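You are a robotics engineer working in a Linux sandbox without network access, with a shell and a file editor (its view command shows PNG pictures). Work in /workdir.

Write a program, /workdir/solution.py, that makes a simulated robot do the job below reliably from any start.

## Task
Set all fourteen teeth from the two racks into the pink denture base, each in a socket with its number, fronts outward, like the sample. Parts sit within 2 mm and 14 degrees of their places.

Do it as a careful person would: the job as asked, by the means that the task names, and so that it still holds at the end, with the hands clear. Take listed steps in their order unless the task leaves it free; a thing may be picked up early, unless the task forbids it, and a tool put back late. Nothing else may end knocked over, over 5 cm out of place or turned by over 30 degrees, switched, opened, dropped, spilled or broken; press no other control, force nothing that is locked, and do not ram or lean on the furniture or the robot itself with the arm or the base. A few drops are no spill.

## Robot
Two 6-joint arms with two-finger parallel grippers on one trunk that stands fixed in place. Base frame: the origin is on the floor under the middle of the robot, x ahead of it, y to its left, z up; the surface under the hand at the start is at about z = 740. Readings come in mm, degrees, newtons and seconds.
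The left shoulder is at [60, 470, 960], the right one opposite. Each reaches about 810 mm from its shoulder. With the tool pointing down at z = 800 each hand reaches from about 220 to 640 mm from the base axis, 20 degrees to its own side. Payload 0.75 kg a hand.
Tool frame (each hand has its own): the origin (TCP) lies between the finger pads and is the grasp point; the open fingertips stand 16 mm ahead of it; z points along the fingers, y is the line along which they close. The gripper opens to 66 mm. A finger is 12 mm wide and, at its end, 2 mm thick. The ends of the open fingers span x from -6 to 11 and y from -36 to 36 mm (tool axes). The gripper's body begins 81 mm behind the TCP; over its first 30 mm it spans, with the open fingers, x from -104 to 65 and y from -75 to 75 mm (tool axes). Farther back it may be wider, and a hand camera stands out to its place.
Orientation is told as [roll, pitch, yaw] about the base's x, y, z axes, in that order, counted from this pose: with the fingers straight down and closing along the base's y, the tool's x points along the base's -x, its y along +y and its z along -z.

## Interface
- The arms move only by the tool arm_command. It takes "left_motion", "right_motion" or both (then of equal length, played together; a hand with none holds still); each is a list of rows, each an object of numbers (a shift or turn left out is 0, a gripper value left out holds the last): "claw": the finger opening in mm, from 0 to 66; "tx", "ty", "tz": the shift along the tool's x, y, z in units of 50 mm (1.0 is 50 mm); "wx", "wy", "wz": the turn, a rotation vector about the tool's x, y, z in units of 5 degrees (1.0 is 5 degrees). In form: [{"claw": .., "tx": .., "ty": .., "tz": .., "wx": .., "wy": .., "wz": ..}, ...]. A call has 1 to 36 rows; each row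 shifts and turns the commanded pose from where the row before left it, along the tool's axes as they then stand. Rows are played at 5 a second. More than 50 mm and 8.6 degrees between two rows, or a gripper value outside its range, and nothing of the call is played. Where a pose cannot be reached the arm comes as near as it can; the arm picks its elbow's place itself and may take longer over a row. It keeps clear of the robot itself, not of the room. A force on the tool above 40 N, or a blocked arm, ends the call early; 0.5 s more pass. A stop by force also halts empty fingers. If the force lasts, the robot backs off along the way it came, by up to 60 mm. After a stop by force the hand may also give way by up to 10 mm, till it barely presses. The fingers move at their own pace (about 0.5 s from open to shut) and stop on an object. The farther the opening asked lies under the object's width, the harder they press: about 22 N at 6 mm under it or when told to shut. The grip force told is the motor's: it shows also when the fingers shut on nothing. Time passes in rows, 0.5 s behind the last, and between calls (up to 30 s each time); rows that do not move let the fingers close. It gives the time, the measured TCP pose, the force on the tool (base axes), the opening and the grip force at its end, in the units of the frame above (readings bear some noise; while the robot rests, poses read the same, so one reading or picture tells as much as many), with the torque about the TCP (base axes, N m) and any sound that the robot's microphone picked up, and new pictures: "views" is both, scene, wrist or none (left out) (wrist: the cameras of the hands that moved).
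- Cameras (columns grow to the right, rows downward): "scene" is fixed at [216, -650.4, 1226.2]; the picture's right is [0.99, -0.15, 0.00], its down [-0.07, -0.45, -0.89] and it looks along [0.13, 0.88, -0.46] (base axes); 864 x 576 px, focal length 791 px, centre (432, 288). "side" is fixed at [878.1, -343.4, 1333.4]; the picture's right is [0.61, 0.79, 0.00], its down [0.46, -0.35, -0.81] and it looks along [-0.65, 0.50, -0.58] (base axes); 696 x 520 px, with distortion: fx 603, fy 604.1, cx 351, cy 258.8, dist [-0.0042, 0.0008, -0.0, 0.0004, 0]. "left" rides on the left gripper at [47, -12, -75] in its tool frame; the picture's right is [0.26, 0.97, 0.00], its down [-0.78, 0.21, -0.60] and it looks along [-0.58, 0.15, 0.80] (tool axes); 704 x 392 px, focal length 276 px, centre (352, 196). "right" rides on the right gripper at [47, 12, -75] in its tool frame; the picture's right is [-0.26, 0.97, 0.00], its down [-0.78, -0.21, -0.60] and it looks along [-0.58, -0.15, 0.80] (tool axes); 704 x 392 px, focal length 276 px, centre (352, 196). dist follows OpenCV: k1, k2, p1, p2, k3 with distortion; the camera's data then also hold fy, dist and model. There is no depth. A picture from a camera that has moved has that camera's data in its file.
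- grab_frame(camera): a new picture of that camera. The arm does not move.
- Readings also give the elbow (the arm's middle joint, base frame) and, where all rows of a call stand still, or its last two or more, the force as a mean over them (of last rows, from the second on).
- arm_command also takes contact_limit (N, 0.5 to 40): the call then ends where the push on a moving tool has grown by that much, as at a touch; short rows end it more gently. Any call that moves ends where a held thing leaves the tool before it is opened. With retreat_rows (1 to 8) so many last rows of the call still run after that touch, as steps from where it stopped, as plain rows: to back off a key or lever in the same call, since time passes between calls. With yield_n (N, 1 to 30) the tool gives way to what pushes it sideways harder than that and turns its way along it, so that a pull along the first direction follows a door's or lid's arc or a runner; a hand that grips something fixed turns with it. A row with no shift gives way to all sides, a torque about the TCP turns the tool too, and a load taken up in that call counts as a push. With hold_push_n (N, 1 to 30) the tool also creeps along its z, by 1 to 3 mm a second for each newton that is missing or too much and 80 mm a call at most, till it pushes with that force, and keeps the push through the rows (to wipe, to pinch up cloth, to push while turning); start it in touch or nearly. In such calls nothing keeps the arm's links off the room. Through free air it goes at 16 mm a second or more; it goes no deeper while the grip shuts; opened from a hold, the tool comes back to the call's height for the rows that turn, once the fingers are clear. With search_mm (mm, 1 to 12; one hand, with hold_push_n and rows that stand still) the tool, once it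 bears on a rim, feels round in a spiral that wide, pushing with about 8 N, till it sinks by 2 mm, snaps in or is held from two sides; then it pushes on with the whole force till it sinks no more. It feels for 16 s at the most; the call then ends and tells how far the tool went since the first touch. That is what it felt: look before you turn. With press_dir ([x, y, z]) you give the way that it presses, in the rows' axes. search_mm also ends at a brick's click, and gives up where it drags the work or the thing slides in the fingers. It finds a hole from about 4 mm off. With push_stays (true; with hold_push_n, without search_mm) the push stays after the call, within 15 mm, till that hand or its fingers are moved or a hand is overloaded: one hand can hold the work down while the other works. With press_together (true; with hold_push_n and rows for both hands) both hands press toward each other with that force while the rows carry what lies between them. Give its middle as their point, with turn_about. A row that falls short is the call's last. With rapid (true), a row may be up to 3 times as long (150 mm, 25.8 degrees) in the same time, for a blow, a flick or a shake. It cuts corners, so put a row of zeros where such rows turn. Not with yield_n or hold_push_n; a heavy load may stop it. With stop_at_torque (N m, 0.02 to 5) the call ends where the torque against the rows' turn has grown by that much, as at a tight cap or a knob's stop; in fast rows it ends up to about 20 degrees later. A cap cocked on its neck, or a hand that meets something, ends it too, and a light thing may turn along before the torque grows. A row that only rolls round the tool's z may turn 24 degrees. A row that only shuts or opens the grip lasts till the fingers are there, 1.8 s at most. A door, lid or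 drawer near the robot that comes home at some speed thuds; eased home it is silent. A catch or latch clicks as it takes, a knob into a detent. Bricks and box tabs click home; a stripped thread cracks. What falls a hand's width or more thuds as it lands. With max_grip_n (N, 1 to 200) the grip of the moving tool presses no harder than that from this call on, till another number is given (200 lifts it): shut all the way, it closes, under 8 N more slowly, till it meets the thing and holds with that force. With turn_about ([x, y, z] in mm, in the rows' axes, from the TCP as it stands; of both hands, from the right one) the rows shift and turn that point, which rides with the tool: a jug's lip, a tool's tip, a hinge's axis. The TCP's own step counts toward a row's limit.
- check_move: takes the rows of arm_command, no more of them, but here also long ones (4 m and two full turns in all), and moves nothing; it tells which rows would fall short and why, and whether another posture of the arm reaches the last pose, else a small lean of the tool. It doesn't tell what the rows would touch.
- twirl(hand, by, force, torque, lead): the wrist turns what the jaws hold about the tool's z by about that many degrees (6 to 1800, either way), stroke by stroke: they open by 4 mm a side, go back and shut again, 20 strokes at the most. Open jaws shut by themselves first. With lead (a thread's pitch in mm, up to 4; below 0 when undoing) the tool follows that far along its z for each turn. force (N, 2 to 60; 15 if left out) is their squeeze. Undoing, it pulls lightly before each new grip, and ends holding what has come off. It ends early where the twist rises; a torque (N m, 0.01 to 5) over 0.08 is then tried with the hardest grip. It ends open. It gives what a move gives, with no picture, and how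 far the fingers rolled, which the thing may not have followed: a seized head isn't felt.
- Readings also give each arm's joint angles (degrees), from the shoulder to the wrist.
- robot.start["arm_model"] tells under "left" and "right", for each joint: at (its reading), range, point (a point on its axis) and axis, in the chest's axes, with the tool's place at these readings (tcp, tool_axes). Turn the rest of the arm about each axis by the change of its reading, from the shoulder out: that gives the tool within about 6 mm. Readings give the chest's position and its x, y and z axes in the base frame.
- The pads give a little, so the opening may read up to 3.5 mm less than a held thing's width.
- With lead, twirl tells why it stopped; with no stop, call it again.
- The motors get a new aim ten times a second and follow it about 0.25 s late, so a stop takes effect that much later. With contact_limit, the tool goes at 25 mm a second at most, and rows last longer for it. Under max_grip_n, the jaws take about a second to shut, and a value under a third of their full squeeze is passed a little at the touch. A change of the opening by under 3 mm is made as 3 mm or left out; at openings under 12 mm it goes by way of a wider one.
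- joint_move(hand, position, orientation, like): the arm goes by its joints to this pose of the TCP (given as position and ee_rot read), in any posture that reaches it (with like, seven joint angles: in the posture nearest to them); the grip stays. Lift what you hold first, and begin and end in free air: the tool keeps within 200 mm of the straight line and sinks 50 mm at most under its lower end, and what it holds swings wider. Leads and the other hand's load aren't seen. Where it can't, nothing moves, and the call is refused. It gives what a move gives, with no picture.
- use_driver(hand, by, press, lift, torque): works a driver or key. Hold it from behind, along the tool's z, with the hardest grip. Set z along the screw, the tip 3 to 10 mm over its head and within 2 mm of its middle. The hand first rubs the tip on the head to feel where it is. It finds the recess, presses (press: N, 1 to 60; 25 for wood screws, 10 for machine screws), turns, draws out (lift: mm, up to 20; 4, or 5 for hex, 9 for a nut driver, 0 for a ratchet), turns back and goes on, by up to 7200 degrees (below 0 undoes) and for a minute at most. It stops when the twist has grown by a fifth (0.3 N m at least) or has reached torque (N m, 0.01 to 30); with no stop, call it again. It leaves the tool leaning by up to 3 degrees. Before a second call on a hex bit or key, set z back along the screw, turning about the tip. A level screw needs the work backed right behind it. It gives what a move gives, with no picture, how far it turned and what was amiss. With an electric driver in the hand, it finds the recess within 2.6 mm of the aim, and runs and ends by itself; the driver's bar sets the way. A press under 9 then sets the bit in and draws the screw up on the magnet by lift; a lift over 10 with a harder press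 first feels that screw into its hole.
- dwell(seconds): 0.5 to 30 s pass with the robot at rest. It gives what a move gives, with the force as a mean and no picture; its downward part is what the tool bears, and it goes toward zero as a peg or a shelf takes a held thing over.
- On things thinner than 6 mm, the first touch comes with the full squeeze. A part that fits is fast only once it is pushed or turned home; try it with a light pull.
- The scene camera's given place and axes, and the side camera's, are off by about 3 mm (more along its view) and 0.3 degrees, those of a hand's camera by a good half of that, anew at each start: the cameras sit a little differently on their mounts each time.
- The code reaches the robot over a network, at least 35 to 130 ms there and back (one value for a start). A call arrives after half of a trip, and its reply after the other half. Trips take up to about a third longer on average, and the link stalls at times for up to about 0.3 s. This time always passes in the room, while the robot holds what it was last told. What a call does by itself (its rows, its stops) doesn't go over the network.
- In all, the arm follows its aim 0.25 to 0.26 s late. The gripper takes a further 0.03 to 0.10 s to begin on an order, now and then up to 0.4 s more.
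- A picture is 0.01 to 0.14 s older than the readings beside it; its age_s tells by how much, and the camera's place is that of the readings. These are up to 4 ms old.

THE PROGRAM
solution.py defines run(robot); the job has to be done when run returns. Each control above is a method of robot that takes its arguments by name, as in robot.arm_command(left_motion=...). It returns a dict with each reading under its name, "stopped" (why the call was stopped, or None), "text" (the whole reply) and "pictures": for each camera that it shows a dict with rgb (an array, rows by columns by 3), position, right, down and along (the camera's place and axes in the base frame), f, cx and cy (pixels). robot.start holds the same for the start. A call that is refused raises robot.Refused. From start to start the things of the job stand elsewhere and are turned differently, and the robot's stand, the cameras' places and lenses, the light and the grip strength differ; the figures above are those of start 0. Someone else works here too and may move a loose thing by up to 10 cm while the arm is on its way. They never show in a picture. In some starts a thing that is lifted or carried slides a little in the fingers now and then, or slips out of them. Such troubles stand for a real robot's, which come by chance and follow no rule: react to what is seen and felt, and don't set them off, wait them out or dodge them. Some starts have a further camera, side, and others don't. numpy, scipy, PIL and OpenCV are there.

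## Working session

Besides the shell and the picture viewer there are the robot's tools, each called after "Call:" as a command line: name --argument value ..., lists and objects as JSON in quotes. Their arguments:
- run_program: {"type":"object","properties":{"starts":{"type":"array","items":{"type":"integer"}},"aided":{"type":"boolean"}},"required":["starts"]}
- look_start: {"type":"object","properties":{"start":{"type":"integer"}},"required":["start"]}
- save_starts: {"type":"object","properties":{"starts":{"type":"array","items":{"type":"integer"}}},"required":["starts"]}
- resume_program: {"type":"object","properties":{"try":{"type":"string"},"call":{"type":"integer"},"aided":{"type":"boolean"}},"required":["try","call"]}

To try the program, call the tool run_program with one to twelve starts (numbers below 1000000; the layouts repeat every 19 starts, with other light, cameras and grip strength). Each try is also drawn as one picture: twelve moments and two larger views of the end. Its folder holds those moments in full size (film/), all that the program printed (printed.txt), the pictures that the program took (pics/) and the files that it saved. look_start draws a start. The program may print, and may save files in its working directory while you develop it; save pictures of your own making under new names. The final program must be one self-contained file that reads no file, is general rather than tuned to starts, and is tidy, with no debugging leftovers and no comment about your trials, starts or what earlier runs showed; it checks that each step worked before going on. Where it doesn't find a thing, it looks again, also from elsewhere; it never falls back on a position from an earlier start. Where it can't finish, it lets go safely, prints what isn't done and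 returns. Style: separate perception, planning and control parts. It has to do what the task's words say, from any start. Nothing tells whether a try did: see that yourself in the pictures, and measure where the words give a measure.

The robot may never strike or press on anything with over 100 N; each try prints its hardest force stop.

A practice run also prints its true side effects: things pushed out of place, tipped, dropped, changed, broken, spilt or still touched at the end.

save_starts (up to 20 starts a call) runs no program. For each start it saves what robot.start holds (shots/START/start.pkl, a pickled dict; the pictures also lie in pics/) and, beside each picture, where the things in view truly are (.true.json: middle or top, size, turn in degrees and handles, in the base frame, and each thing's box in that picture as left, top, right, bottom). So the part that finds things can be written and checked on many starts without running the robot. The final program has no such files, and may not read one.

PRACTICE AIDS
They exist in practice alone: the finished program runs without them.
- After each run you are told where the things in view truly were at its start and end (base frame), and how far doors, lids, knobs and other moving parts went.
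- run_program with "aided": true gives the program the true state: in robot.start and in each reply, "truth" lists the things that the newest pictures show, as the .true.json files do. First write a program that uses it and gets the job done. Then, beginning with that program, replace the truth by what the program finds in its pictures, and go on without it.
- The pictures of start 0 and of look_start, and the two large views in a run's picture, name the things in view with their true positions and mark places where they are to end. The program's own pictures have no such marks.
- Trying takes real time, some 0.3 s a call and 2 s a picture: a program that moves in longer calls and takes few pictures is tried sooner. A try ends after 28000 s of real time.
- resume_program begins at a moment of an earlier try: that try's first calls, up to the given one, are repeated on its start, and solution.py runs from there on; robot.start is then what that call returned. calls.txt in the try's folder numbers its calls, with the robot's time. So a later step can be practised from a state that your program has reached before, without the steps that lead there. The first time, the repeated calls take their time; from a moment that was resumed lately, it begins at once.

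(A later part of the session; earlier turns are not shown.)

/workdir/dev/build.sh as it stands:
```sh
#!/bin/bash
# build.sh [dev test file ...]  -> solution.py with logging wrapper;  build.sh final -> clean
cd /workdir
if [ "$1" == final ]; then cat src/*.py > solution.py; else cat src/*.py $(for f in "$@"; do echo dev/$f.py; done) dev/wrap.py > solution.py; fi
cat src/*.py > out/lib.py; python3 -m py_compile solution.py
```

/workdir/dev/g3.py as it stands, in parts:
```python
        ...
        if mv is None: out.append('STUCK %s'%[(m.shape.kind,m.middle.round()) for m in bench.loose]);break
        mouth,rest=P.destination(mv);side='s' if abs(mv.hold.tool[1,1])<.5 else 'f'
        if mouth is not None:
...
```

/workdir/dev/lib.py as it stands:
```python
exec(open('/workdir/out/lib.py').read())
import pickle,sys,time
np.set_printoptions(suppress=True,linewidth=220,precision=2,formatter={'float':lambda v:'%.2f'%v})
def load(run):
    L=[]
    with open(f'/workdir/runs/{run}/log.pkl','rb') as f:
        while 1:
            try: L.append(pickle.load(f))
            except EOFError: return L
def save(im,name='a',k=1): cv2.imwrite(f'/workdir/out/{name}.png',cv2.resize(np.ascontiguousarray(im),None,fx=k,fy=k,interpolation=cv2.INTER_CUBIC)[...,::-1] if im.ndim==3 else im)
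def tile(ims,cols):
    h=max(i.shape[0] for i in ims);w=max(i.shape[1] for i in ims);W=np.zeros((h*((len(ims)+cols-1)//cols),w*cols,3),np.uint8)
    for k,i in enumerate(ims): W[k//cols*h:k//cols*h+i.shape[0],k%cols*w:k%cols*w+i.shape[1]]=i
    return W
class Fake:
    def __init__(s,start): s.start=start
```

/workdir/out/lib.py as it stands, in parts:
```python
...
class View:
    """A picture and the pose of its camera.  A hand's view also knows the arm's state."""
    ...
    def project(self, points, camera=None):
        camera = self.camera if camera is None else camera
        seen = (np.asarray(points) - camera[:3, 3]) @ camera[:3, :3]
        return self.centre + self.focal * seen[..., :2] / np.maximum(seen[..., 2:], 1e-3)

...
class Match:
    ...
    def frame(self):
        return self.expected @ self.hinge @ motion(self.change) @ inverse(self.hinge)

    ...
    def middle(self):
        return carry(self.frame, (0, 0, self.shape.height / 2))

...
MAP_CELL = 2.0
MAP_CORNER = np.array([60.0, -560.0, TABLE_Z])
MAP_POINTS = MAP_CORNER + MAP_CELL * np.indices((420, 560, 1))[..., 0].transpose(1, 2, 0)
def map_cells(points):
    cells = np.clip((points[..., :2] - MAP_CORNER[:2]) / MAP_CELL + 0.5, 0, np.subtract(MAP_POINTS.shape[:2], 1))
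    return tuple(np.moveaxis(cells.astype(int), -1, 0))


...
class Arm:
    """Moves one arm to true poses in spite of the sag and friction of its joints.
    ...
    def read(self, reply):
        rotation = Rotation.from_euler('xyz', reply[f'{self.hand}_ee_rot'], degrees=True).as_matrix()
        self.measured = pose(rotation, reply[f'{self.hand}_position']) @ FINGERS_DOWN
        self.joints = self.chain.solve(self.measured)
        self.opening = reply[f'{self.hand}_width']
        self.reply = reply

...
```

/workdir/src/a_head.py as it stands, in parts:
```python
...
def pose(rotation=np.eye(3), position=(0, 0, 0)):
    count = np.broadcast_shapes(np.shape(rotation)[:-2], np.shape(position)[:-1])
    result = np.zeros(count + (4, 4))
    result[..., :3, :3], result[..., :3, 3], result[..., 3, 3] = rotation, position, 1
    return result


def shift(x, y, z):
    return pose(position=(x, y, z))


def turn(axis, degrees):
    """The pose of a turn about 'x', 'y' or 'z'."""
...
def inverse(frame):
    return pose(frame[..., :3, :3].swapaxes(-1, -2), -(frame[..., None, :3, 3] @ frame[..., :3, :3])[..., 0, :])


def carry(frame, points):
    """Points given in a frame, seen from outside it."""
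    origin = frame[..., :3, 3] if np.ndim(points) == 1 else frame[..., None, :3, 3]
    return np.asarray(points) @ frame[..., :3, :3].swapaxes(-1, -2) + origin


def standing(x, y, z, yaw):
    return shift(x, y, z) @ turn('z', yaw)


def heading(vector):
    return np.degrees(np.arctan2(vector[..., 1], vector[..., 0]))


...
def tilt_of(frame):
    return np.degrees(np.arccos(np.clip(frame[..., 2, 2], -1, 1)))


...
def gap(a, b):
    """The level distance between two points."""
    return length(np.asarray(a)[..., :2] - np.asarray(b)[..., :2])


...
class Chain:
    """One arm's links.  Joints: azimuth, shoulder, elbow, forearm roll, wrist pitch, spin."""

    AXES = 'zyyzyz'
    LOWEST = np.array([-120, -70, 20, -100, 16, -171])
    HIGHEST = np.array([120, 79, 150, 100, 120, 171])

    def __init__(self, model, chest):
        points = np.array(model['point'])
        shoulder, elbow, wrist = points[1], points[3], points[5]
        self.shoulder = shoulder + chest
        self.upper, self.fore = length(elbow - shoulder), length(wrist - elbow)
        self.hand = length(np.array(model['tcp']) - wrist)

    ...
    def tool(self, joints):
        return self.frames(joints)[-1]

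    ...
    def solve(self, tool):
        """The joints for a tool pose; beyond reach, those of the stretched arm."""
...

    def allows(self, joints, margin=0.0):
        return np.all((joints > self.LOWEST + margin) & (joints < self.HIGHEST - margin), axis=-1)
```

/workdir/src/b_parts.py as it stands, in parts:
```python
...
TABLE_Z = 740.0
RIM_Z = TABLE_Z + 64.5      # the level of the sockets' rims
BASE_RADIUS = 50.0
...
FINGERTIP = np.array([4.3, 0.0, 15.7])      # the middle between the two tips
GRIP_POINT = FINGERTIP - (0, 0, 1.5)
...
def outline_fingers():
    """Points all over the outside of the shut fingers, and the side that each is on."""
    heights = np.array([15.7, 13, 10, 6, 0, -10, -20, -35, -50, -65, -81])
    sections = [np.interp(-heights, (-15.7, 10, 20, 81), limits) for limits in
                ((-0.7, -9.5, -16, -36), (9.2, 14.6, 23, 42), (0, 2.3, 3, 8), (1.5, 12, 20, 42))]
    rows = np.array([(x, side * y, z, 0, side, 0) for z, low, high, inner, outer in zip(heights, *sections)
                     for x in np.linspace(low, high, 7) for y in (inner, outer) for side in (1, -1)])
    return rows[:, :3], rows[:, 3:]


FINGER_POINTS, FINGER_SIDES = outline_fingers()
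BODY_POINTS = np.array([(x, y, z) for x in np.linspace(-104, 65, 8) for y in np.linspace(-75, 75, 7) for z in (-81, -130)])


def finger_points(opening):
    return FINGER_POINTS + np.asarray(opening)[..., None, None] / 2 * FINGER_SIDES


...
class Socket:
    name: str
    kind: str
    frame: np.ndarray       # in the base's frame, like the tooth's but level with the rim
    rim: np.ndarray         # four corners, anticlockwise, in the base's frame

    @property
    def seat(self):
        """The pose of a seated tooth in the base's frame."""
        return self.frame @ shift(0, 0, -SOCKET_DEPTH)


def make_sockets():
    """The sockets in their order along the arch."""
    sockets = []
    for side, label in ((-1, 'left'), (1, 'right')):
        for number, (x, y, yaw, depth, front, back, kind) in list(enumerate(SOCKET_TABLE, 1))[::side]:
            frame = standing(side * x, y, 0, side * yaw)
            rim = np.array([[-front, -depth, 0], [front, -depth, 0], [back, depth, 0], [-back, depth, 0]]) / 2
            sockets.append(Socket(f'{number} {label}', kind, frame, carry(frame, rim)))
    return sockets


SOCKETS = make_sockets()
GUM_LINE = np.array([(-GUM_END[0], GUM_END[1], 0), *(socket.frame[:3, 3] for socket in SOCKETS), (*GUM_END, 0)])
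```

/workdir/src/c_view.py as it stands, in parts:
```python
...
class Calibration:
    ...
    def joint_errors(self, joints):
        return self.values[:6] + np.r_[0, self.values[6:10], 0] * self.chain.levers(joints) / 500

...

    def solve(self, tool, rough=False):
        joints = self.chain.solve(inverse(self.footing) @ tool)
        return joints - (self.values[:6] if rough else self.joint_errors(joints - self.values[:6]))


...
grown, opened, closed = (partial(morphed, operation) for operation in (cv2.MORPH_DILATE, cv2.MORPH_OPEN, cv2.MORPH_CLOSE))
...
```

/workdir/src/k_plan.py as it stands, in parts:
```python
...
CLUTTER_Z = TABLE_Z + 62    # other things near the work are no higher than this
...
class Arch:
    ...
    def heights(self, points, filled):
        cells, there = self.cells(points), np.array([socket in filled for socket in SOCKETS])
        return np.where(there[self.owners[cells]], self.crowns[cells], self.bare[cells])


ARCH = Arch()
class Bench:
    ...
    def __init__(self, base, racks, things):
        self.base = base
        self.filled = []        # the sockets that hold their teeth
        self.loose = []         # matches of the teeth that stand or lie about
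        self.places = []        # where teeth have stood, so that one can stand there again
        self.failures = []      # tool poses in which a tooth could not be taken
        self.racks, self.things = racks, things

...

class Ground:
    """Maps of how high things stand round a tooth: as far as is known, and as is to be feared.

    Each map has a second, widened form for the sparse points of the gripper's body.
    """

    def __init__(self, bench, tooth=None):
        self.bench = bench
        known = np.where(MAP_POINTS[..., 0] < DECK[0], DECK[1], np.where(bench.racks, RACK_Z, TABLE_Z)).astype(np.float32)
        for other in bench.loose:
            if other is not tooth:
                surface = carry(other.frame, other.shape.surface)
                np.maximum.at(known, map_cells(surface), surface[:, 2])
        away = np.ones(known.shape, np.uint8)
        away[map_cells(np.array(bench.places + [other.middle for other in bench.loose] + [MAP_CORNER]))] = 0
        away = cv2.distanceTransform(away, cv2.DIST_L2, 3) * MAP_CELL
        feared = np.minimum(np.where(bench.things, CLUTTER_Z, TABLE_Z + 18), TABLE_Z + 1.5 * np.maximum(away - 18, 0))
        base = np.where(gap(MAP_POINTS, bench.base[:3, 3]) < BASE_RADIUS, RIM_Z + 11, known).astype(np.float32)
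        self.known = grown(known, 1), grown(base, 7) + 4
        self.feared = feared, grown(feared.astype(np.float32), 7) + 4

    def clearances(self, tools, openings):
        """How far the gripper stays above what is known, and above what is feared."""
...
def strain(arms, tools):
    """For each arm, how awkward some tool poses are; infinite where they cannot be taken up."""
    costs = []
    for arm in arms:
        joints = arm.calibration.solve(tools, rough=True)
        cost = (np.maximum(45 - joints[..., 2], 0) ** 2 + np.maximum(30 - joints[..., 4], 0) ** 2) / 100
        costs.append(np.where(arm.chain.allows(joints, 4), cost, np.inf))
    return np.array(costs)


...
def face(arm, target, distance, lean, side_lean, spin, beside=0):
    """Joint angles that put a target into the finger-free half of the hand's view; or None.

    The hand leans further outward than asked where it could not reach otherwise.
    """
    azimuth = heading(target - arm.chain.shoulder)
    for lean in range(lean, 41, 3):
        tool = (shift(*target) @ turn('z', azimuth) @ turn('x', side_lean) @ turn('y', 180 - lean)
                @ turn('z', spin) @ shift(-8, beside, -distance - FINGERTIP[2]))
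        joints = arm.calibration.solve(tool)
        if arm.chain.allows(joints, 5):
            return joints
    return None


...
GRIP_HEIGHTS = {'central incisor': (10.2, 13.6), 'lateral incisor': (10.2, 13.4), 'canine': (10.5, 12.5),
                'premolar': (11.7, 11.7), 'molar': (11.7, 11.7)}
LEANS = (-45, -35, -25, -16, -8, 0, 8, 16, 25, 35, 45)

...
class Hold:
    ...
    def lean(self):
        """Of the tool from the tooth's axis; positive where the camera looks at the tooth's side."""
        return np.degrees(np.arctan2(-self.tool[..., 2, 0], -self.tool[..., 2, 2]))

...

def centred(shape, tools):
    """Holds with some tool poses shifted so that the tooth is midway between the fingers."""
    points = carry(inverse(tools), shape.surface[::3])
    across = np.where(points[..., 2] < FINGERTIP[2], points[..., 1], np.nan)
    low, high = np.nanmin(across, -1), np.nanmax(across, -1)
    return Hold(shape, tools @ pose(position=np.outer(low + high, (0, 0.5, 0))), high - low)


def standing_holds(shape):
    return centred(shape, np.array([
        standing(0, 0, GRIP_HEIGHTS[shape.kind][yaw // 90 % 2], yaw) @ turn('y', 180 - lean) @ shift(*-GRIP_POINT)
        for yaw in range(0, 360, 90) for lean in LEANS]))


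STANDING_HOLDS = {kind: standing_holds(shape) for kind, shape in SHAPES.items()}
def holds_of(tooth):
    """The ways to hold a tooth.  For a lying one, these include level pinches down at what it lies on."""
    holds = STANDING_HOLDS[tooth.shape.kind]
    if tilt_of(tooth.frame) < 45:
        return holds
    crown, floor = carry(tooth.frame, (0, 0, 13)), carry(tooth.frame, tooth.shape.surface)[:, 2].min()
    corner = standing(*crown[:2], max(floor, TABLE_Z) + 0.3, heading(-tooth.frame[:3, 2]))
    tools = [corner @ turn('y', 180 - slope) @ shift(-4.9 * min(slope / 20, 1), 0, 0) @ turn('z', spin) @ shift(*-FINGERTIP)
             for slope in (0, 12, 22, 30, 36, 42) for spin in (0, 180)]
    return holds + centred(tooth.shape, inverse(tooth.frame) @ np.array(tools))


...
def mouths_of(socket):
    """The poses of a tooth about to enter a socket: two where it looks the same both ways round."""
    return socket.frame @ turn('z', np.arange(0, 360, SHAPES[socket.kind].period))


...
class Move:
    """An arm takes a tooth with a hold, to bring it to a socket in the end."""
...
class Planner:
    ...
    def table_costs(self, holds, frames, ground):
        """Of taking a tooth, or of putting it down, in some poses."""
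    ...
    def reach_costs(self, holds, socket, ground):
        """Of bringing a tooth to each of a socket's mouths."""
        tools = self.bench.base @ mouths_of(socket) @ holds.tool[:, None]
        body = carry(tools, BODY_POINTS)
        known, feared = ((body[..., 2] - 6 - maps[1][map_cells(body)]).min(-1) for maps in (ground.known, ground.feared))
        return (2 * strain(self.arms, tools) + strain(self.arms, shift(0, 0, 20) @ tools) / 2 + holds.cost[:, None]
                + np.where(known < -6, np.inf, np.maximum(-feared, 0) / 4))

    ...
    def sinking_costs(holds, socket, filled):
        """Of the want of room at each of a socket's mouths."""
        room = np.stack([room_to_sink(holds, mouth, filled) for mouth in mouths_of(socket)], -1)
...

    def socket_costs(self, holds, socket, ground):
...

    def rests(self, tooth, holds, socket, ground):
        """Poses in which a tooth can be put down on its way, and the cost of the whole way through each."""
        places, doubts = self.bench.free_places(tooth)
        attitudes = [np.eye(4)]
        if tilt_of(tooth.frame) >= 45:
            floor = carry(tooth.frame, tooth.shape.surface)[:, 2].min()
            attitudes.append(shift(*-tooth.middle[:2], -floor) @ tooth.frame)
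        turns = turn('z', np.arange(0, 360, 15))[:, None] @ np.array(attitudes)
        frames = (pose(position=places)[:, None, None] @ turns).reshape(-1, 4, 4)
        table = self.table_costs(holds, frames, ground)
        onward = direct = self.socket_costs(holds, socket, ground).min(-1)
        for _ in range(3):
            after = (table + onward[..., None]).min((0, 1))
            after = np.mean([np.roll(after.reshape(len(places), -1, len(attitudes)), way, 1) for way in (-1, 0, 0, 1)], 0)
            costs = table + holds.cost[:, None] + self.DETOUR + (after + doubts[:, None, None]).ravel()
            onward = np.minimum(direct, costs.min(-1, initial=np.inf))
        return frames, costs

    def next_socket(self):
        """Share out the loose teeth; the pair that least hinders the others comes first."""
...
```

```bash
cd /workdir; cat >> dev/g3.py <<'E'
    if bench.loose and len(sys.argv)>2:
        for tooth,socket in P.next_socket():
            holds,ground=holds_of(tooth),Ground(bench,tooth);tk=P.table_costs(holds,tooth.frame[None],ground)[...,0];on=P.socket_costs(holds,socket,ground).min(-1);tools=tooth.frame@holds.tool
            print(tooth.shape.kind,tooth.middle,socket.name,'base gap %.0f'%gap(tooth.middle,bench.base[:3,3]),[round(gap(tooth.middle,a.chain.shoulder)) for a in arms],'take',tk.min(1),'put',on.min(1))
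            S=strain(arms,tools);K=ground.clearances(tools,holds.approach)[0]
            print('   reachable',[(int(a),round(holds.lean[h]),round(K[h])) for a,h in np.argwhere(S<np.inf)])
E
python3 - <<'E'
s=open('/workdir/src/k_plan.py').read()
s=s.replace("""        base = np.where(gap(MAP_POINTS, bench.base[:3, 3]) < BASE_RADIUS, RIM_Z + 11, known).astype(np.float32)
        self.known = grown(known, 1), grown(base, 7) + 4
""","""        base = RIM_Z + ARCH.heights(carry(inverse(bench.base), MAP_POINTS), bench.filled)
        self.known = grown(known, 1), grown(np.maximum(known, base).astype(np.float32), 6) + 4
""")
open('/workdir/src/k_plan.py','w').write(s)
E
dev/build.sh t2; export OMP_NUM_THREADS=1 OPENBLAS_NUM_THREADS=1; python3 dev/g3.py "3,5,10,11,12,14,15,17" v | cut -c1-420
```

```text
3 reg 5 9s 7L:ls+8/9 6R:lf+25/8 5R:lf-35/6 4R:lf+25/6 [2 rs+8] 2R:ls+25/9 [3 rs+8] 3R:lf+35/5 1L:ls+45/9 1R:lf+8/4 [2 rs+35] 2L:lf+8/5 5L:ls+16/9 6L:lf+8/9 [3 rs+16] 3L:lf+16/5 [4 ls+45] 4L:lf+8/4 STUCK [('molar', array([536.00, -130.00, 744.00]))]
molar [536.00 -130.24 744.47] 7 right base gap 479 [766, 585] take [inf inf] put [0.00 inf]
   reachable []
5 reg 1 5s 7R:ls+8/9 7L:rf+8/9 1R:rs+25/9 2R:lf+16/6 3R:lf+16/7 4R:lf+16/9 [1 lf+16] 1L:rf+35/6 5L:rs+16/9 6L:rf+45/4 6R:lf+16/7 3L:ls+25/9 4L:rf+8/4 STUCK [('lateral incisor', array([566.00, -3.00, 748.00])), ('premolar', array([524.00, 1.00, 748.00]))]
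premolar [524.00 1.00 747.78] 5 right base gap 80 [660, 661] take [inf inf] put [7.63 inf]
   reachable [(0, 35, -26), (0, 45, -40), (0, -45, -45), (0, -35, -27), (1, -45, -24), (1, -35, -23), (1, 35, -22), (1, 45, -28)]
lateral incisor [566.00 -3.00 748.14] 2 left base gap 122 [693, 689] take [inf inf] put [20.04 17.41]
   reachable []
10 reg 0 4s 7R:rf+35/8 7L:lf+8/9 5R:ls+16/9 6R:rf+16/9 5L:ls+8/9 6L:lf+16/9 2L:ls+8/9 3L:lf+8/6 4L:rf+16/4 1L:lf+8/4 2R:rs+25/9 3R:rf+25/6 1R:ls+8/3 STUCK [('premolar', array([557.00, 19.00, 748.00]))]
premolar [557.00 19.00 747.78] 4 right base gap 161 [671, 697] take [inf inf] put [0.16 0.91]
   reachable [(0, -35, -31), (0, -25, -7), (0, 35, -4), (1, -35, -47)]
11 reg 1 5s 5L:ls+16/9 7L:lf+45/7 6L:lf+25/7 4L:rf+25/6 2L:ls+16/9 3L:lf+25/3 2R:rs+25/9 1L:rf+25/6 3R:lf+16/5 7R:rs+25/8 5R:rs+35/8 4R:lf+25/6 [6 rf+8] 6R:lf+25/7 STUCK [('central incisor', array([564.00, -10.00, 748.00]))]
central incisor [564.00 -10.00 748.36] 1 right base gap 86 [696, 682] take [inf inf] put [2.76 6.10]
   reachable []
12 reg 2 7s 5R:rf+35/8 7R:rf+35/8 6R:rf-25/6 [3 rs+8] 3L:rf+35/6 4R:rf+35/7 2R:rs+35/9 3R:rf+45/5 1R:lf+25/6 2L:rf+35/5 7L:ls+16/9 5L:ls+16/9 [6 lf+8] 6L:rf+35/6 STUCK [('central incisor', array([537.00, 223.00, 744.00])), ('premolar', array([606.00, -30.00, 748.00]))]
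premolar [606.00 -30.00 747.78] 4 left base gap 105 [740, 701] take [inf inf] put [16.80 1.80]
   reachable [(1, 45, -25)]
central incisor [536.70 223.16 744.40] 1 left base gap 210 [537, 841] take [0.00 inf] put [5.70 10.40]
   reachable [(0, -108, 0), (0, -96, 0), (0, -86, 0)]
14 reg 2 6s 7R:lf+8/9 7L:lf+25/8 1R:rs+16/9 2L:ls+16/9 [1 lf+16] 1L:lf+16/5 2R:lf+16/6 6L:rf+8/9 6R:lf+8/9 4R:ls+25/8 5R:rf+25/3 3R:ls+16/2 3L:rf+16/7 [4 rs+45] 4L:rf+8/8 5L:rf+0/3
15 reg 0 4s 7L:lf+8/9 7R:rf+45/7 6R:lf+8/9 5L:ls+8/9 6L:lf+8/9 5R:lf+25/5 4R:lf+0/4 2R:ls+8/9 3R:lf+25/3 1R:lf+8/4 1L:rf+35/3 4L:rf+35/7 2L:ls+16/3 3L:ls+8/2
17 reg 3 6s 5L:lf+35/8 7L:lf+45/7 6L:lf+35/6 [3 rs+16] 3L:lf+25/7 4L:lf+25/6 7R:ls+25/8 [1 rs+8] 1L:ls+35/9 6R:lf+25/8 4R:ls+16/9 [5 ls+45] 5R:lf+25/3 2R:ls+16/9 3R:ls+16/2 STUCK [('central incisor', array([577.00, -2.00, 748.00]))]
central incisor [577.00 -2.00 748.36] 1 right base gap 86 [700, 697] take [inf inf] put [5.45 inf]
   reachable []
```

```bash
cd /workdir; python3 - <<'E'
exec(open('/workdir/dev/lib.py').read())
st=pickle.load(open('shots/0/start.pkl','rb'));m=st['arm_model']['left']
for k in m: print(k,m[k])
L=load('010_start14');arm=Arm(Fake(L[0]),'left');J=[]
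for run in ('010_start14','010_start0','009_start12','009_start8','007_start0'):
    L=load(run);J=np.array([r[h+'_joint angles'] for r in L for h in('left','right') if h+'_joint angles' in r]);print(run,J.min(0),J.max(0))
ims=[]
for i,cam,h in((7,'scene','right'),(3,'scene','right'),(13,'scene','right'),(1,'scene','right'),(11,'scene','right'),(11,'scene','left'),(4,'scene','right'),(9,'scene','right'),(15,'scene','right')):
    st=pickle.load(open(f'shots/{i}/start.pkl','rb'));a=Arm(Fake(st),h);v=View(st['pictures'][cam]);im=(np.clip(v.rgb/160.,0,1)**.55*255).astype(np.uint8);k=2
    im=cv2.resize(im,None,fx=k,fy=k,interpolation=cv2.INTER_CUBIC)
    def line(p,q,c): cv2.line(im,*[tuple((v.project(carry(a.measured,np.array(x,float)))*k).astype(int).tolist()) for x in(p,q)],c,1)
    C=[(-104,-75),(65,-75),(65,75),(-104,75)]
    for j in range(4): line((*C[j],-81),(*C[j-1],-81),(255,255,0))
    line((0,0,16),(0,0,-200),(0,0,255));line((0,0,-81),(65,0,-81),(255,0,0))
    c=v.project(carry(a.measured,np.array([-10,0,-70.])))*k;ims.append(cv2.getRectSubPix(im,(600,520),(float(c[0]),float(c[1]))))
save(tile(ims,3))
E
```

```text
at [25.32, 6.71, 0.0, 80.79, -0.01, 93.09, 25.17]
range [[-175.0, 175.0], [-104.0, 70.0], [0.0, 0.0], [2.0, 178.0], [-175.0, 175.0], [-105.0, 126.0], [-175.0, 175.0]]
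point [[60.0, 470.0, -48.0], [60.0, 470.0, 0.0], [60.0, 470.0, 0.0], [145.1, 429.7, 291.0], [325.8, 344.3, 299.7], [416.1, 301.5, 304.1], [415.1, 302.0, 199.3]]
axis [[0.0, 0.0, -1.0], [0.4277, 0.9039, 0.0], [0.0, 0.0, 0.0], [0.4277, 0.9039, 0.0], [-0.9031, 0.4273, -0.0436], [0.4277, 0.9039, 0.0001], [0.0093, -0.0045, 0.9999]]
slides [False, False, False, False, False, False, False]
tcp [414.3, 302.4, 104.3]
tool_axes [[-1.0, 0.0017, 0.0085], [0.0018, 1.0, 0.0045], [-0.0085, 0.0045, -1.0]]
010_start14 [9.80 -12.00 0.00 35.40 -75.10 20.00 -160.20] [67.20 64.70 0.00 119.60 54.50 96.60 163.60]
010_start0 [9.60 -11.90 0.00 37.60 -79.90 21.10 -160.90] [74.30 63.60 0.00 125.60 53.60 99.00 154.60]
009_start12 [9.70 -11.80 0.00 36.70 -39.10 23.30 -161.40] [62.50 62.80 0.00 119.60 40.10 95.80 161.10]
009_start8 [9.40 -11.80 0.00 36.70 -32.00 21.10 -160.60] [72.80 58.30 0.00 119.60 33.10 89.70 161.20]Traceback (most recent call last):
  File "<stdin>", line 6, in <module>
    return umr_minimum(a, axis, None, out, keepdims, initial, where)
ValueError: zero-size array to reduction operation minimum which has no identity
```

```bash
cd /workdir; cat > dev/g4.py <<'E'
exec(open('/workdir/dev/lib.py').read())
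ims=[]
for i,cam,h in((7,'scene','right'),(3,'scene','right'),(13,'scene','right'),(1,'scene','right'),(11,'scene','right'),(2,'scene','right'),(4,'scene','right'),(9,'scene','right'),(15,'scene','right')):
    st=pickle.load(open(f'shots/{i}/start.pkl','rb'));a=Arm(Fake(st),h);v=View(st['pictures'][cam]);im=(np.clip(v.rgb/130.,0,1)**.55*255).astype(np.uint8);k=1.5
    im=cv2.resize(im,None,fx=k,fy=k,interpolation=cv2.INTER_CUBIC)
    def line(p,q,c): cv2.line(im,*[tuple((v.project(carry(a.measured,np.array(x,float)))*k).astype(int).tolist()) for x in(p,q)],c,1)
    C=[(-104,-75),(65,-75),(65,75),(-104,75)]
    for j in range(4): line((*C[j],-81),(*C[j-1],-81),(255,255,0))
    line((0,0,16),(0,0,-200),(0,0,255));line((0,0,-81),(65,0,-81),(255,0,0))
    c=v.project(carry(a.measured,np.array([-10,0,-70.])))*k;ims.append(cv2.getRectSubPix(im,(520,440),(float(c[0]),float(c[1]))))
save(tile(ims,3))
E
python3 dev/g4.py
```

```text
(no output)
```

View /workdir/out/a.png

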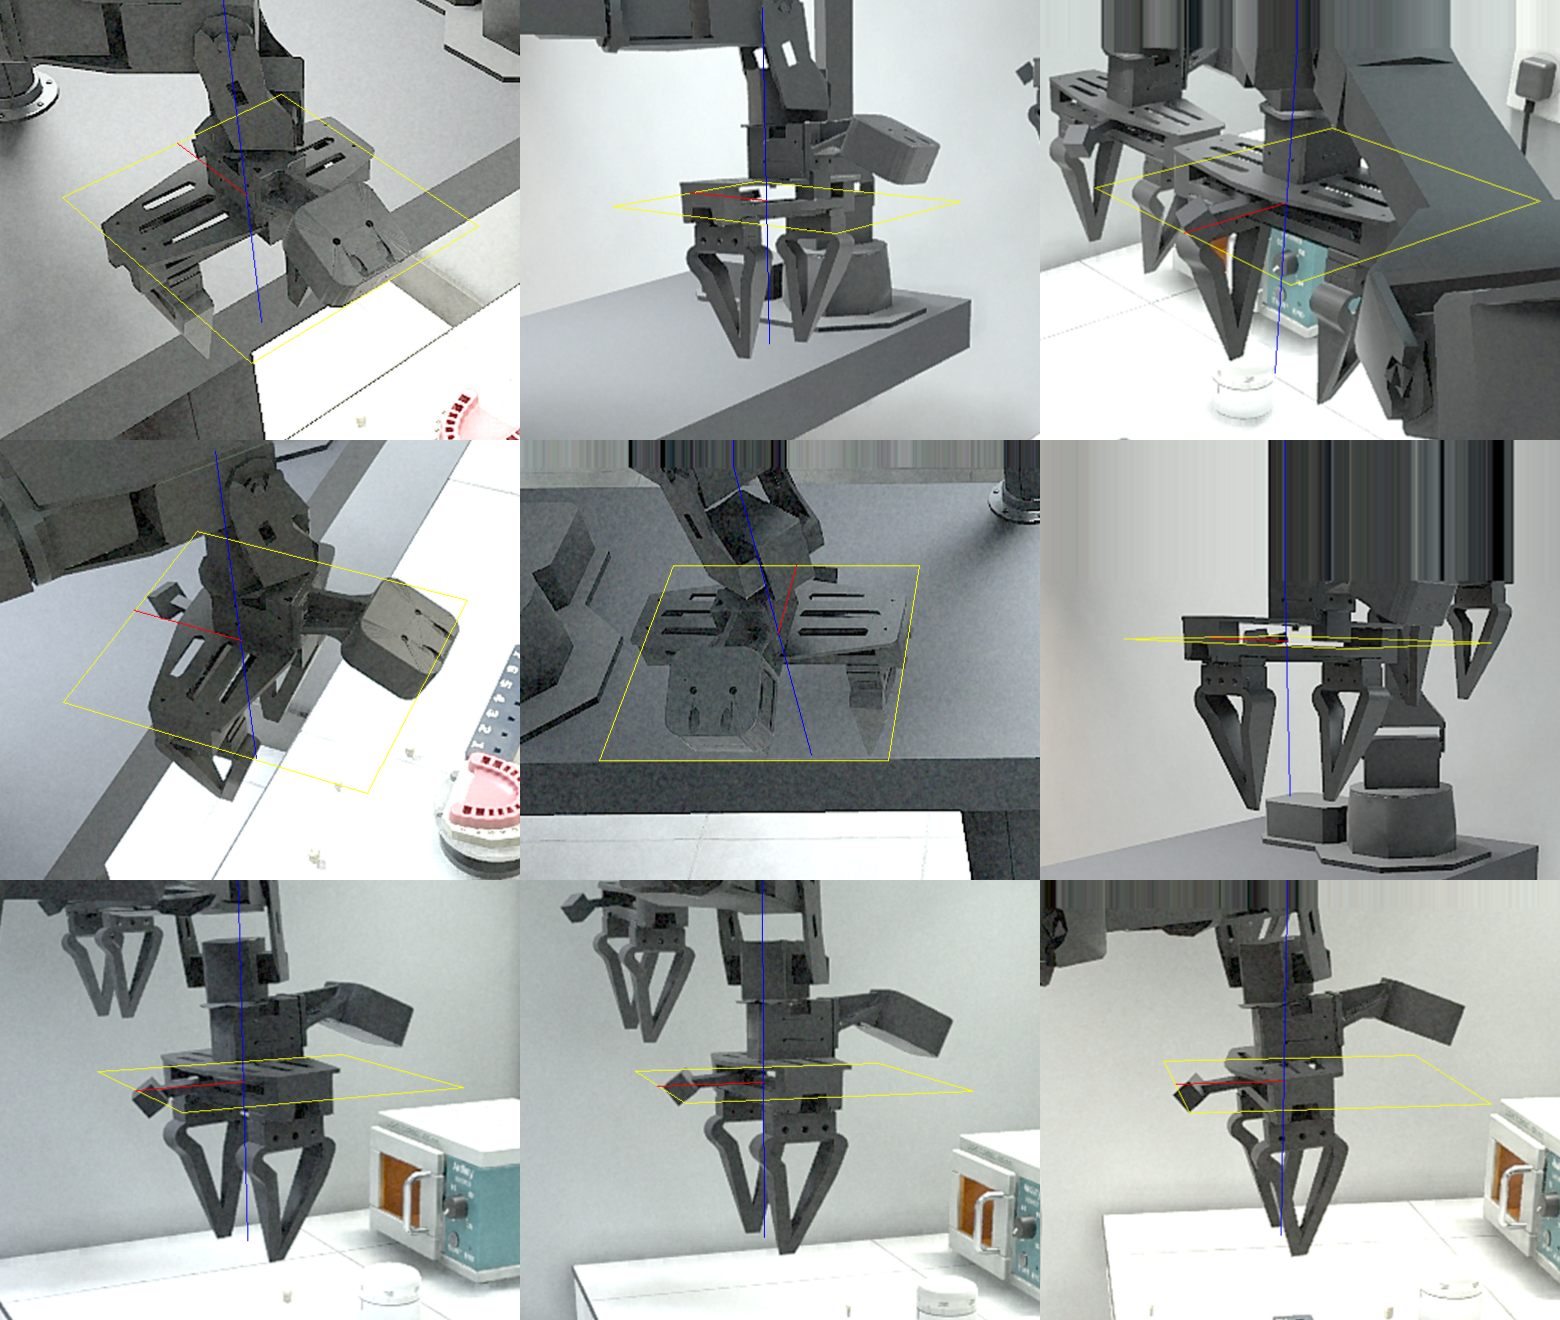

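```bash
cd /workdir; python3 - <<'E'
s=open('src/b_parts.py').read()
s=s.replace('''    heights = np.array([15.7, 13, 10, 6, 0, -10, -20, -35, -50, -65, -81])
    sections = [np.interp(-heights, (-15.7, 10, 20, 81), limits) for limits in
                ((-0.7, -9.5, -16, -36), (9.2, 14.6, 23, 42), (0, 2.3, 3, 8), (1.5, 12, 20, 42))]''','''    heights = np.array([15.7, 13, 10, 6, 0, -10, -20, -33, -46, -62])
    sections = [np.interp(-heights, (-15.7, 10, 20, 46, 62), limits) for limits in
                ((-0.7, -9.5, -14, -24, -24), (9.2, 14.6, 18, 26, 26), (0, 2.3, 3, 5, 5), (1.5, 12, 18, 32, 36))]''')
a=s.index('BODY_POINTS =');b=s.index('def finger_points')
s=s[:a]+'''# Points on the undersides of the rest of the gripper: its rail, its camera, and the box at its back.
BODY_POINTS = np.array([(x, y, -68) for x in (-30, -10, 10, 30) for y in np.linspace(-76, 76, 9)]
                       + [(x, y, z) for x, z in ((42, -70), (54, -63), (65, -73), (-55, -110), (-80, -108), (-104, -103))
                          for y in (-23, 0, 23)], float)


'''+s[b:]
open('src/b_parts.py','w').write(s)

s=open('src/a_head.py').read()
s=s.replace('''    LOWEST = np.array([-120, -70, 20, -100, 16, -171])
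    HIGHEST = np.array([120, 79, 150, 100, 120, 171])''','''    LOWEST = np.array([-120, -70, 20, -100, 16, -169])      # a little inside the joints' stops
    HIGHEST = np.array([120, 78, 150, 100, 120, 169])''')
s=s.replace('''    def allows(self, joints, margin=0.0):
        return np.all((joints > self.LOWEST + margin) & (joints < self.HIGHEST - margin), axis=-1)''','''    def allows(self, joints):
        return np.all((joints > self.LOWEST) & (joints < self.HIGHEST), axis=-1)''')
open('src/a_head.py','w').write(s)

s=open('src/c_view.py').read()
s=s.replace("return joints - (self.values[:6] if rough else self.joint_errors(joints - self.values[:6]))","return joints - self.joint_errors(np.array([0, 70, 35, 0, 55, 0.0]) if rough else joints - self.values[:6])")
s=s.replace('''    def solve(self, tool, rough=False):
''','''    def solve(self, tool, rough=False):
        """The readings for a true pose; roughly, with the sag of an arm that reaches far."""
''')
open('src/c_view.py','w').write(s)

s=open('src/k_plan.py').read()
s=s.replace("allows(joints, 4)","allows(joints)").replace("allows(joints, 5)","allows(joints)")
s=s.replace("cost = (np.maximum(45 - joints[..., 2], 0) ** 2 + np.maximum(30 - joints[..., 4], 0) ** 2) / 100","cost = (np.maximum(42 - joints[..., 2], 0) ** 2 + np.maximum(30 - joints[..., 4], 0) ** 2) / 100")
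# places
a=s.index("        self.places = []");b=s.index("class Ground:")
s=s[:a]+'''        self.places = []        # where teeth have stood, so that the table is level there
        self.failures = []      # tool poses in which a tooth could not be taken
        self.racks, self.things = racks, things

    def free_places(self, tooth):
        """Places among the teeth where one can be put down, and what speaks against each."""
        taken = self.racks | (opened(self.things, 5) > 0) | (gap(MAP_POINTS, self.base[:3, 3]) < BASE_RADIUS + 10)
        for other in self.loose:
            taken[map_cells(other.middle)] |= other is not tooth
        among = np.zeros(taken.shape, np.uint8)
        cv2.fillConvexPoly(among, cv2.convexHull(np.transpose(map_cells(np.array(self.places))[::-1]).astype(np.int32)), 1)
        room, places = ndimage.distance_transform_edt(~taken) * MAP_CELL * among, []
        while len(places) < 14 and room.max() > 18:
            places.append((MAP_POINTS[np.unravel_index(room.argmax(), room.shape)], room.max()))
            room[gap(MAP_POINTS, places[-1][0]) < 50] = 0
        return np.reshape([place for place, _ in places], (-1, 3)), np.array([max(40 - free, 0) / 8 for _, free in places])


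'''+s[b:]
s=s.replace('''        away = np.ones(known.shape, np.uint8)
        away[map_cells(np.array(bench.places + [other.middle for other in bench.loose] + [MAP_CORNER]))] = 0
        away = cv2.distanceTransform(away, cv2.DIST_L2, 3) * MAP_CELL
        feared = np.minimum(np.where(bench.things, CLUTTER_Z, TABLE_Z + 18), TABLE_Z + 1.5 * np.maximum(away - 18, 0))
''','''        away = np.ones(known.shape, np.uint8)
        away[map_cells(np.array(bench.places + [other.middle for other in bench.loose] + [MAP_CORNER]))] = 0
        away = cv2.distanceTransform(away, cv2.DIST_L2, 3) * MAP_CELL
        feared = np.minimum(np.where(bench.things, CLUTTER_Z, TABLE_Z), TABLE_Z + 1.5 * np.maximum(away - 18, 0))
''')
s=s.replace("grown(feared.astype(np.float32), 7) + 4","grown(np.maximum(feared, TABLE_Z + 15).astype(np.float32), 6) + 4")
s=s.replace("""'premolar': (11.7, 11.7), 'molar': (11.7, 11.7)}
LEANS = (-45, -35, -25, -16, -8, 0, 8, 16, 25, 35, 45)""","""'premolar': (11.9, 12.3), 'molar': (11.9, 12.3)}
LEANS = (-42, -34, -26, -18, -9, 0, 8, 15, 22, 28, 34, 39, 44)""")
a=s.index("    @property\n    def cost(self):");b=s.index("def centred")
s=s[:a]+'''    @property
    def skew(self):
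        """By how much the fingers close aslant of the tooth's faces."""
        return np.abs((heading(self.tool[..., :2, 1]) + 45) % 90 - 45)

    @property
    def blind(self):
        """Whether the camera looks along the tooth, so that the crown hides the root."""
        return np.abs(self.lean + 25) < 21

    @property
    def rolling(self):
        """Whether the fingers are on the slopes of a front tooth."""
        return (self.shape.period == 360) & (np.abs(self.tool[..., 1, 1]) > 0.5)

    @property
    def cost(self):
        return (np.abs(self.lean - 8) / 12 + self.skew / 5 + 3.0 * self.blind + 2.0 * self.rolling
                + 4.0 * (self.blind & self.rolling))


'''+s[b:]
s=s.replace('''        standing(0, 0, GRIP_HEIGHTS[shape.kind][yaw // 90 % 2], yaw) @ turn('y', 180 - lean) @ shift(*-GRIP_POINT)
        for yaw in range(0, 360, 90) for lean in LEANS]))''','''        standing(0, 0, GRIP_HEIGHTS[shape.kind][60 < yaw % 180 < 120], yaw) @ turn('y', 180 - lean) @ shift(*-GRIP_POINT)
        for yaw in range(0, 360, 15) for lean in LEANS]))''')
s=s.replace('''    holds = STANDING_HOLDS[tooth.shape.kind]
    if tilt_of(tooth.frame) < 45:
        return holds
''','''    if tilt_of(tooth.frame) < 45:
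        return STANDING_HOLDS[tooth.shape.kind]
''').replace('''"""The ways to hold a tooth.  For a lying one, these include level pinches down at what it lies on."""''','''"""The ways to take a tooth.  A lying one is pinched level, right down at what it lies on."""''')
s=s.replace('''@ shift(-4.9 * min(slope / 20, 1), 0, 0) @ turn('z', spin) @ shift(*-FINGERTIP)
             for slope in (0, 12, 22, 30, 36, 42) for spin in (0, 180)]
    return holds + centred(''','''@ shift(np.clip(-slope / 4, -4.9, 4.9), 0, 0) @ turn('z', spin) @ shift(*-FINGERTIP)
             for slope in (-35, -25, -12, 0, 12, 22, 30, 36, 42) for spin in (0, 180)]
    return centred(''')
a=s.index("    def rests(self");
s=s[:a]+'''    def rests(self, tooth, first, socket, ground):
        """Poses to put a tooth down in, and the cost of all the way through each for some first holds."""
        places, doubts = self.bench.free_places(tooth)
        later, attitudes = STANDING_HOLDS[tooth.shape.kind], [np.eye(4)]
        later = later[later.skew < 1]
        if tilt_of(tooth.frame) >= 45:
            floor = carry(tooth.frame, tooth.shape.surface)[:, 2].min()
            attitudes.append(shift(*-tooth.middle[:2], -floor) @ tooth.frame)
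            later = later + holds_of(tooth)
        turns = turn('z', np.arange(0, 360, 15))[:, None] @ np.array(attitudes)
        frames = pose(position=places)[:, None, None] @ turns
        holds = first + later
        table = self.table_costs(holds, frames.reshape(-1, 4, 4), ground)
        onward = direct = self.socket_costs(holds, socket, ground).min(-1)
        for _ in range(3):
            after = (table + onward[..., None])[:, len(first.width):].min((0, 1)).reshape(frames.shape[:3])
            beside = np.minimum(np.maximum(np.roll(after, 1, 1), np.roll(after, -1, 1)), after + 10)
            costs = table + self.DETOUR + (0.7 * after + 0.3 * beside + doubts[:, None, None]).ravel()
            costs += holds.cost[:, None] / 2
            onward = np.minimum(direct, costs.min(-1, initial=np.inf))
        return frames.reshape(-1, 4, 4), costs[:, :len(first.width)]

    def share_out(self):
        """Give each loose tooth a socket: for each socket its tooth, the holds and their costs."""
        bench, options = self.bench, {}
        empty = [socket for socket in SOCKETS if socket not in bench.filled]
        table = np.full((len(bench.loose), len(empty)), 1e6)
        for row, tooth in enumerate(bench.loose):
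            ground, holds = Ground(bench, tooth), holds_of(tooth)
            taking = self.table_costs(holds, tooth.frame[None], ground)
            anew = STANDING_HOLDS[tooth.shape.kind]
            anew = anew[anew.skew < 1]
            taking = np.concatenate([taking, np.full((len(self.arms), len(anew.width), 1), min(taking.min(), 50) + self.DETOUR)], 1)
            holds, taking = (holds + anew)[taking.min((0, 2)) < np.inf], taking[:, taking.min((0, 2)) < np.inf]
            for column, socket in enumerate(empty):
                if socket.kind == tooth.shape.kind:
                    options[row, column] = tooth, holds, (taking + self.reach_costs(holds, socket, ground)).min(0)
                    table[row, column] = min((options[row, column][2] + self.sinking_costs(holds, socket, bench.filled)).min(), 100)
        return {empty[pair[1]]: options[pair] for pair in zip(*linear_sum_assignment(table)) if pair in options}

    def agenda(self):
        """Teeth and their sockets: first those that had better precede their neighbours, then the hard ones."""
        shares = self.share_out()
        costs = np.zeros((len(SOCKETS), 2, 2))      # by whether the neighbours before and after are set earlier
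        for socket, (_, holds, reaching) in shares.items():
            index = SOCKETS.index(socket)
            for before, after in np.ndindex(2, 2):
                filled = self.bench.filled + SOCKETS[max(index - before, 0):index] + SOCKETS[index + 1:index + 1 + after]
                costs[index, before, after] = min((reaching + self.sinking_costs(holds, socket, filled)).min(), 100)
        orders = np.indices([2] * (len(SOCKETS) + 1)).reshape(len(SOCKETS) + 1, -1).T
        before, after = orders[:, :-1], 1 - orders[:, 1:]
        totals = costs[np.arange(len(SOCKETS)), before, after].sum(1)
        regrets = np.where(before + after == 0, totals[:, None], np.inf).min(0) - costs[:, 0, 0] / 30
        return [(shares[socket][0], socket) for socket in sorted(shares, key=lambda socket: regrets[SOCKETS.index(socket)])]

    def next_move(self):
        """How to take the next tooth; None if no loose tooth can be brought to a socket."""
        for tooth, socket in self.agenda():
            holds, ground = holds_of(tooth), Ground(self.bench, tooth)
            taking = self.table_costs(holds, tooth.frame[None], ground)[..., 0]
            costs = taking + self.socket_costs(holds, socket, ground).min(-1)
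            if costs.min() > (taking + holds.cost / 2).min() + self.DETOUR:
                easy = np.unique(np.argsort(taking + holds.cost / 2)[:, :20])
                detours = self.rests(tooth, holds[easy], socket, ground)[1].min(-1, initial=np.inf)
                costs[:, easy] = np.minimum(costs[:, easy], taking[:, easy] + detours)
            if costs.min() < np.inf:
                arm, hold = np.unravel_index(costs.argmin(), costs.shape)
                return Move(tooth, socket, self.arms[arm], holds[hold])
        return None

    def destination(self, move, straight_on=True):
        """For a tooth in the hand: a mouth of its socket and None, or None and a pose on the table."""
        arm, ground = self.arms.index(move.arm), Ground(self.bench, move.tooth)
        direct = self.socket_costs(move.hold[None], move.socket, ground)[arm, 0] + (0 if straight_on else np.inf)
        if direct.min() > self.DETOUR:
            frames, costs = self.rests(move.tooth, move.hold[None], move.socket, ground)
            if costs[arm, 0].min(initial=np.inf) + 2 < direct.min():
                return None, frames[costs[arm, 0].argmin()]
        return mouths_of(move.socket)[direct.argmin()] if direct.min() < np.inf else None, None


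'''
open('src/k_plan.py','w').write(s)
s=open('dev/g3.py').read().replace("P.next_socket()","P.agenda()").replace("side='s' if abs(mv.hold.tool[1,1])<.5 else 'f'","side=('s' if abs(mv.hold.tool[1,1])<.5 else 'f')+('~%.0f'%mv.hold.skew if mv.hold.skew>2 else '')")
open('dev/g3.py','w').write(s)
E
dev/build.sh t2; export OMP_NUM_THREADS=1 OPENBLAS_NUM_THREADS=1; (python3 dev/g3.py "range(0,19,2)" v > out/g3a.txt 2>&1 &); python3 dev/g3.py "range(1,19,2)" v; sleep 25; cat out/g3a.txt
```

```text
1 reg 1 21s 1L:rf~15+39/6 2R:rs+44/9 [1 rs+28] 3R:lf~15+39/5 1R:lf+8/4 2L:lf+8/5 3L:lf+22/7 4L:rf+39/8 6R:ls+28/9 7R:lf+15/8 5L:lf+8/4 4R:lf+8/9 7L:lf+8/9 6L:lf+8/9
3 reg 5 31s [2 rs+15] [7 rs+106 lay] [7 ls+39] 2L:ls+44/9 [3 rs+34] 1R:ls+39/9 5R:lf+39/8 1L:lf+8/4 2R:lf+8/5 3R:lf~15+39/5 3L:lf+8/6 6R:lf+28/7 4R:lf+22/6 5L:ls+15/9 [4 ls+39] 4L:lf+8/4 7L:ls+8/9 6L:lf+8/9 7R:lf+8/9
5 reg 1 17s 1R:rs+22/9 2R:lf+15/6 3R:lf+15/7 4R:lf~15+44/7 3L:ls+22/9 2L:lf~15+39/3 [1 lf+15] 1L:lf+28/4 5R:lf+15/5 4L:rf+15/9 5L:rf+8/4 6L:rf+39/8 6R:lf+15/9 7R:lf+8/9 7L:rf+8/9
7 reg 0 14s 5L:rs+15/9 6L:lf+22/9 2L:rs+8/9 3L:lf+22/7 4L:rf+22/6 1R:rs+22/9 1L:lf+8/4 2R:lf+8/5 3R:lf+8/6 7R:lf+8/9 7L:lf+8/9 5R:ls+8/9 4R:rf+22/6 6R:lf+8/9
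9 reg 0 15s 7L:ls+59/4 3R:rf+34/7 1L:ls+39/9 1R:rf+44/5 2L:lf+28/5 3L:lf+22/6 7R:rf+34/8 6L:lf+34/8 5L:lf+28/5 4L:lf+22/6 5R:ls+22/9 4R:rf+28/3 6R:lf+28/7
11 reg 1 14s 1R:rs+28/9 2R:lf+28/5 3R:lf+15/5 7L:lf+22/9 6R:rs+22/9 5L:rs+44/8 7R:lf+39/4 5R:lf+22/5 4R:lf+22/6 6L:lf+22/7 2L:ls+15/9 [1 rs~15+44] 3L:lf+28/6 4L:rf+28/6 1L:rf+22/5
13 reg 1 19s [2 rs+28] 6R:rs+34/8 3R:rs+28/9 5R:lf+28/5 1R:ls+22/9 2R:lf+22/3 7R:lf+15/8 4R:lf+8/4 2L:ls+8/9 1L:lf+8/4 3L:lf+8/6 5L:lf+8/9 4L:lf+8/4 7L:lf+8/9 6L:lf+8/9
15 reg 0 16s 6R:rs+22/9 5R:lf+22/5 1R:ls+22/9 2R:lf+0/4 3R:lf+8/6 2L:ls+15/9 3L:ls+8/2 1L:lf+8/4 7R:lf+8/9 5L:ls+8/9 4L:rf+34/7 4R:lf+8/4 7L:lf+8/9 6L:lf+8/9
17 reg 4 24s [3 rs+22] [1 rf+44] [1 ls+44] 3L:lf+22/7 5R:ls+39/8 7L:ls+44/8 6L:lf+34/8 5L:lf+28/5 4L:lf+22/6 7R:ls+22/9 6R:lf+28/7 1R:ls+15/9 [1 rs+8] 2L:lf+28/4 1L:lf+22/5 3R:ls+15/9 4R:lf+39/7
0 reg 0 16s 3L:ls+34/9 1L:rs+8/9 2L:rf+28/4 5L:lf+8/9 5R:lf+15/9 6R:rf+15/9 4L:lf+8/4 7L:lf+8/9 6L:lf+8/9 2R:rs+8/9 1R:lf+8/4 3R:lf+8/6 4R:rf+8/4 7R:lf+8/9
2 reg 1 21s 1L:rf+22/7 2L:lf+22/7 3L:rf+15/7 2R:rs+28/9 [1 ls+39] 3R:rs+22/2 1R:lf+8/4 5R:ls+15/9 5L:rf+15/9 6L:lf+8/9 4L:lf+8/4 4R:lf+8/4 7L:lf+8/9 7R:ls+8/9 6R:lf+8/9
4 reg 0 15s 2L:ls+15/9 6R:rs+22/9 7R:rf+28/6 5R:rf+28/5 1R:rs+15/9 2R:lf+28/5 3R:lf+22/6 1L:lf+15/4 4R:lf+28/6 7L:ls+15/9 5L:ls+15/9 4L:lf~15+34/6 3L:rf+34/4 6L:lf+34/6
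6 reg 0 14s 7L:lf+15/9 5L:lf+8/9 5R:rf+15/9 2L:ls+8/9 1L:lf+8/4 3L:lf+8/6 4L:lf+8/4 2R:rs+8/9 3R:lf+44/6 1R:lf+8/4 4R:lf+8/4 6L:lf+8/9 7R:ls+8/9 6R:lf+8/9
8 reg 0 16s 7L:lf+34/8 1L:rs+34/9 3L:rs+28/9 2L:lf+28/4 6L:lf+28/8 5L:lf+22/5 4L:lf+22/6 7R:ls+15/9 5R:ls+8/9 6R:lf+15/9 2R:ls+8/9 3R:rf+22/7 1R:lf+15/4 4R:rf+22/4
10 reg 0 13s 7R:rf+34/8 2R:rs+22/9 3R:rf+15/5 5R:ls+34/8 5L:ls+15/9 7L:ls+15/9 6R:rf+15/9 4R:lf+8/4 1L:ls+8/9 1R:lf+8/4 2L:lf+8/5 3L:lf+8/6 4L:rf+15/4 6L:lf+8/9
12 reg 0 19s 5R:rf~30+39/8 3L:rf~15+34/7 6R:rf~15+34/5 1L:lf+28/7 2L:rf+34/4 4R:rf+34/7 7R:rf+34/5 2R:rs+28/9 3R:rf+39/5 5L:ls+15/9 4L:rf+28/6 7L:ls+15/9 6L:rf~15+34/5 STUCK [('central incisor', array([537.00, 223.00, 744.00]))]
central incisor [536.70 223.16 744.40] 1 right base gap 210 [537, 841] take [0.00 inf] put [inf inf]
   reachable [(0, -120, 0), (0, -108, 0), (0, -96, 0), (0, -86, 0)]
14 reg 0 15s 7R:lf+22/9 3L:rs+8/9 1R:rs+15/9 1L:ls~15+34/4 2L:lf+28/4 2R:lf+15/6 3R:ls~15+22/3 4R:lf+44/7 5L:rs+39/8 5R:rf+28/6 4L:rf+8/4 7L:ls+8/9 6R:lf+8/9 6L:rf+8/9
16 reg 1 13s 6R:rs+22/9 4R:rs+15/9 5R:lf+15/4 1L:ls+8/9 2L:lf+8/5 3L:lf+39/5 5L:ls+8/9 4L:rf+28/6 7L:ls+8/9 6L:lf+8/9 7R:lf+8/9 2R:ls+8/9 [3 lf+22] 3R:lf+28/4 1R:lf+8/4
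18 reg 0 17s 2L:rf+15/7 3L:rf+8/6 1R:rs+15/9 1L:lf+22/5 2R:lf+8/5 3R:lf+8/6 5R:lf+8/9 4R:lf+8/4 6R:lf+8/9 7R:lf+8/9 5L:rf+8/9 4L:lf+22/6 7L:rf+8/9 6L:rf+8/9
```

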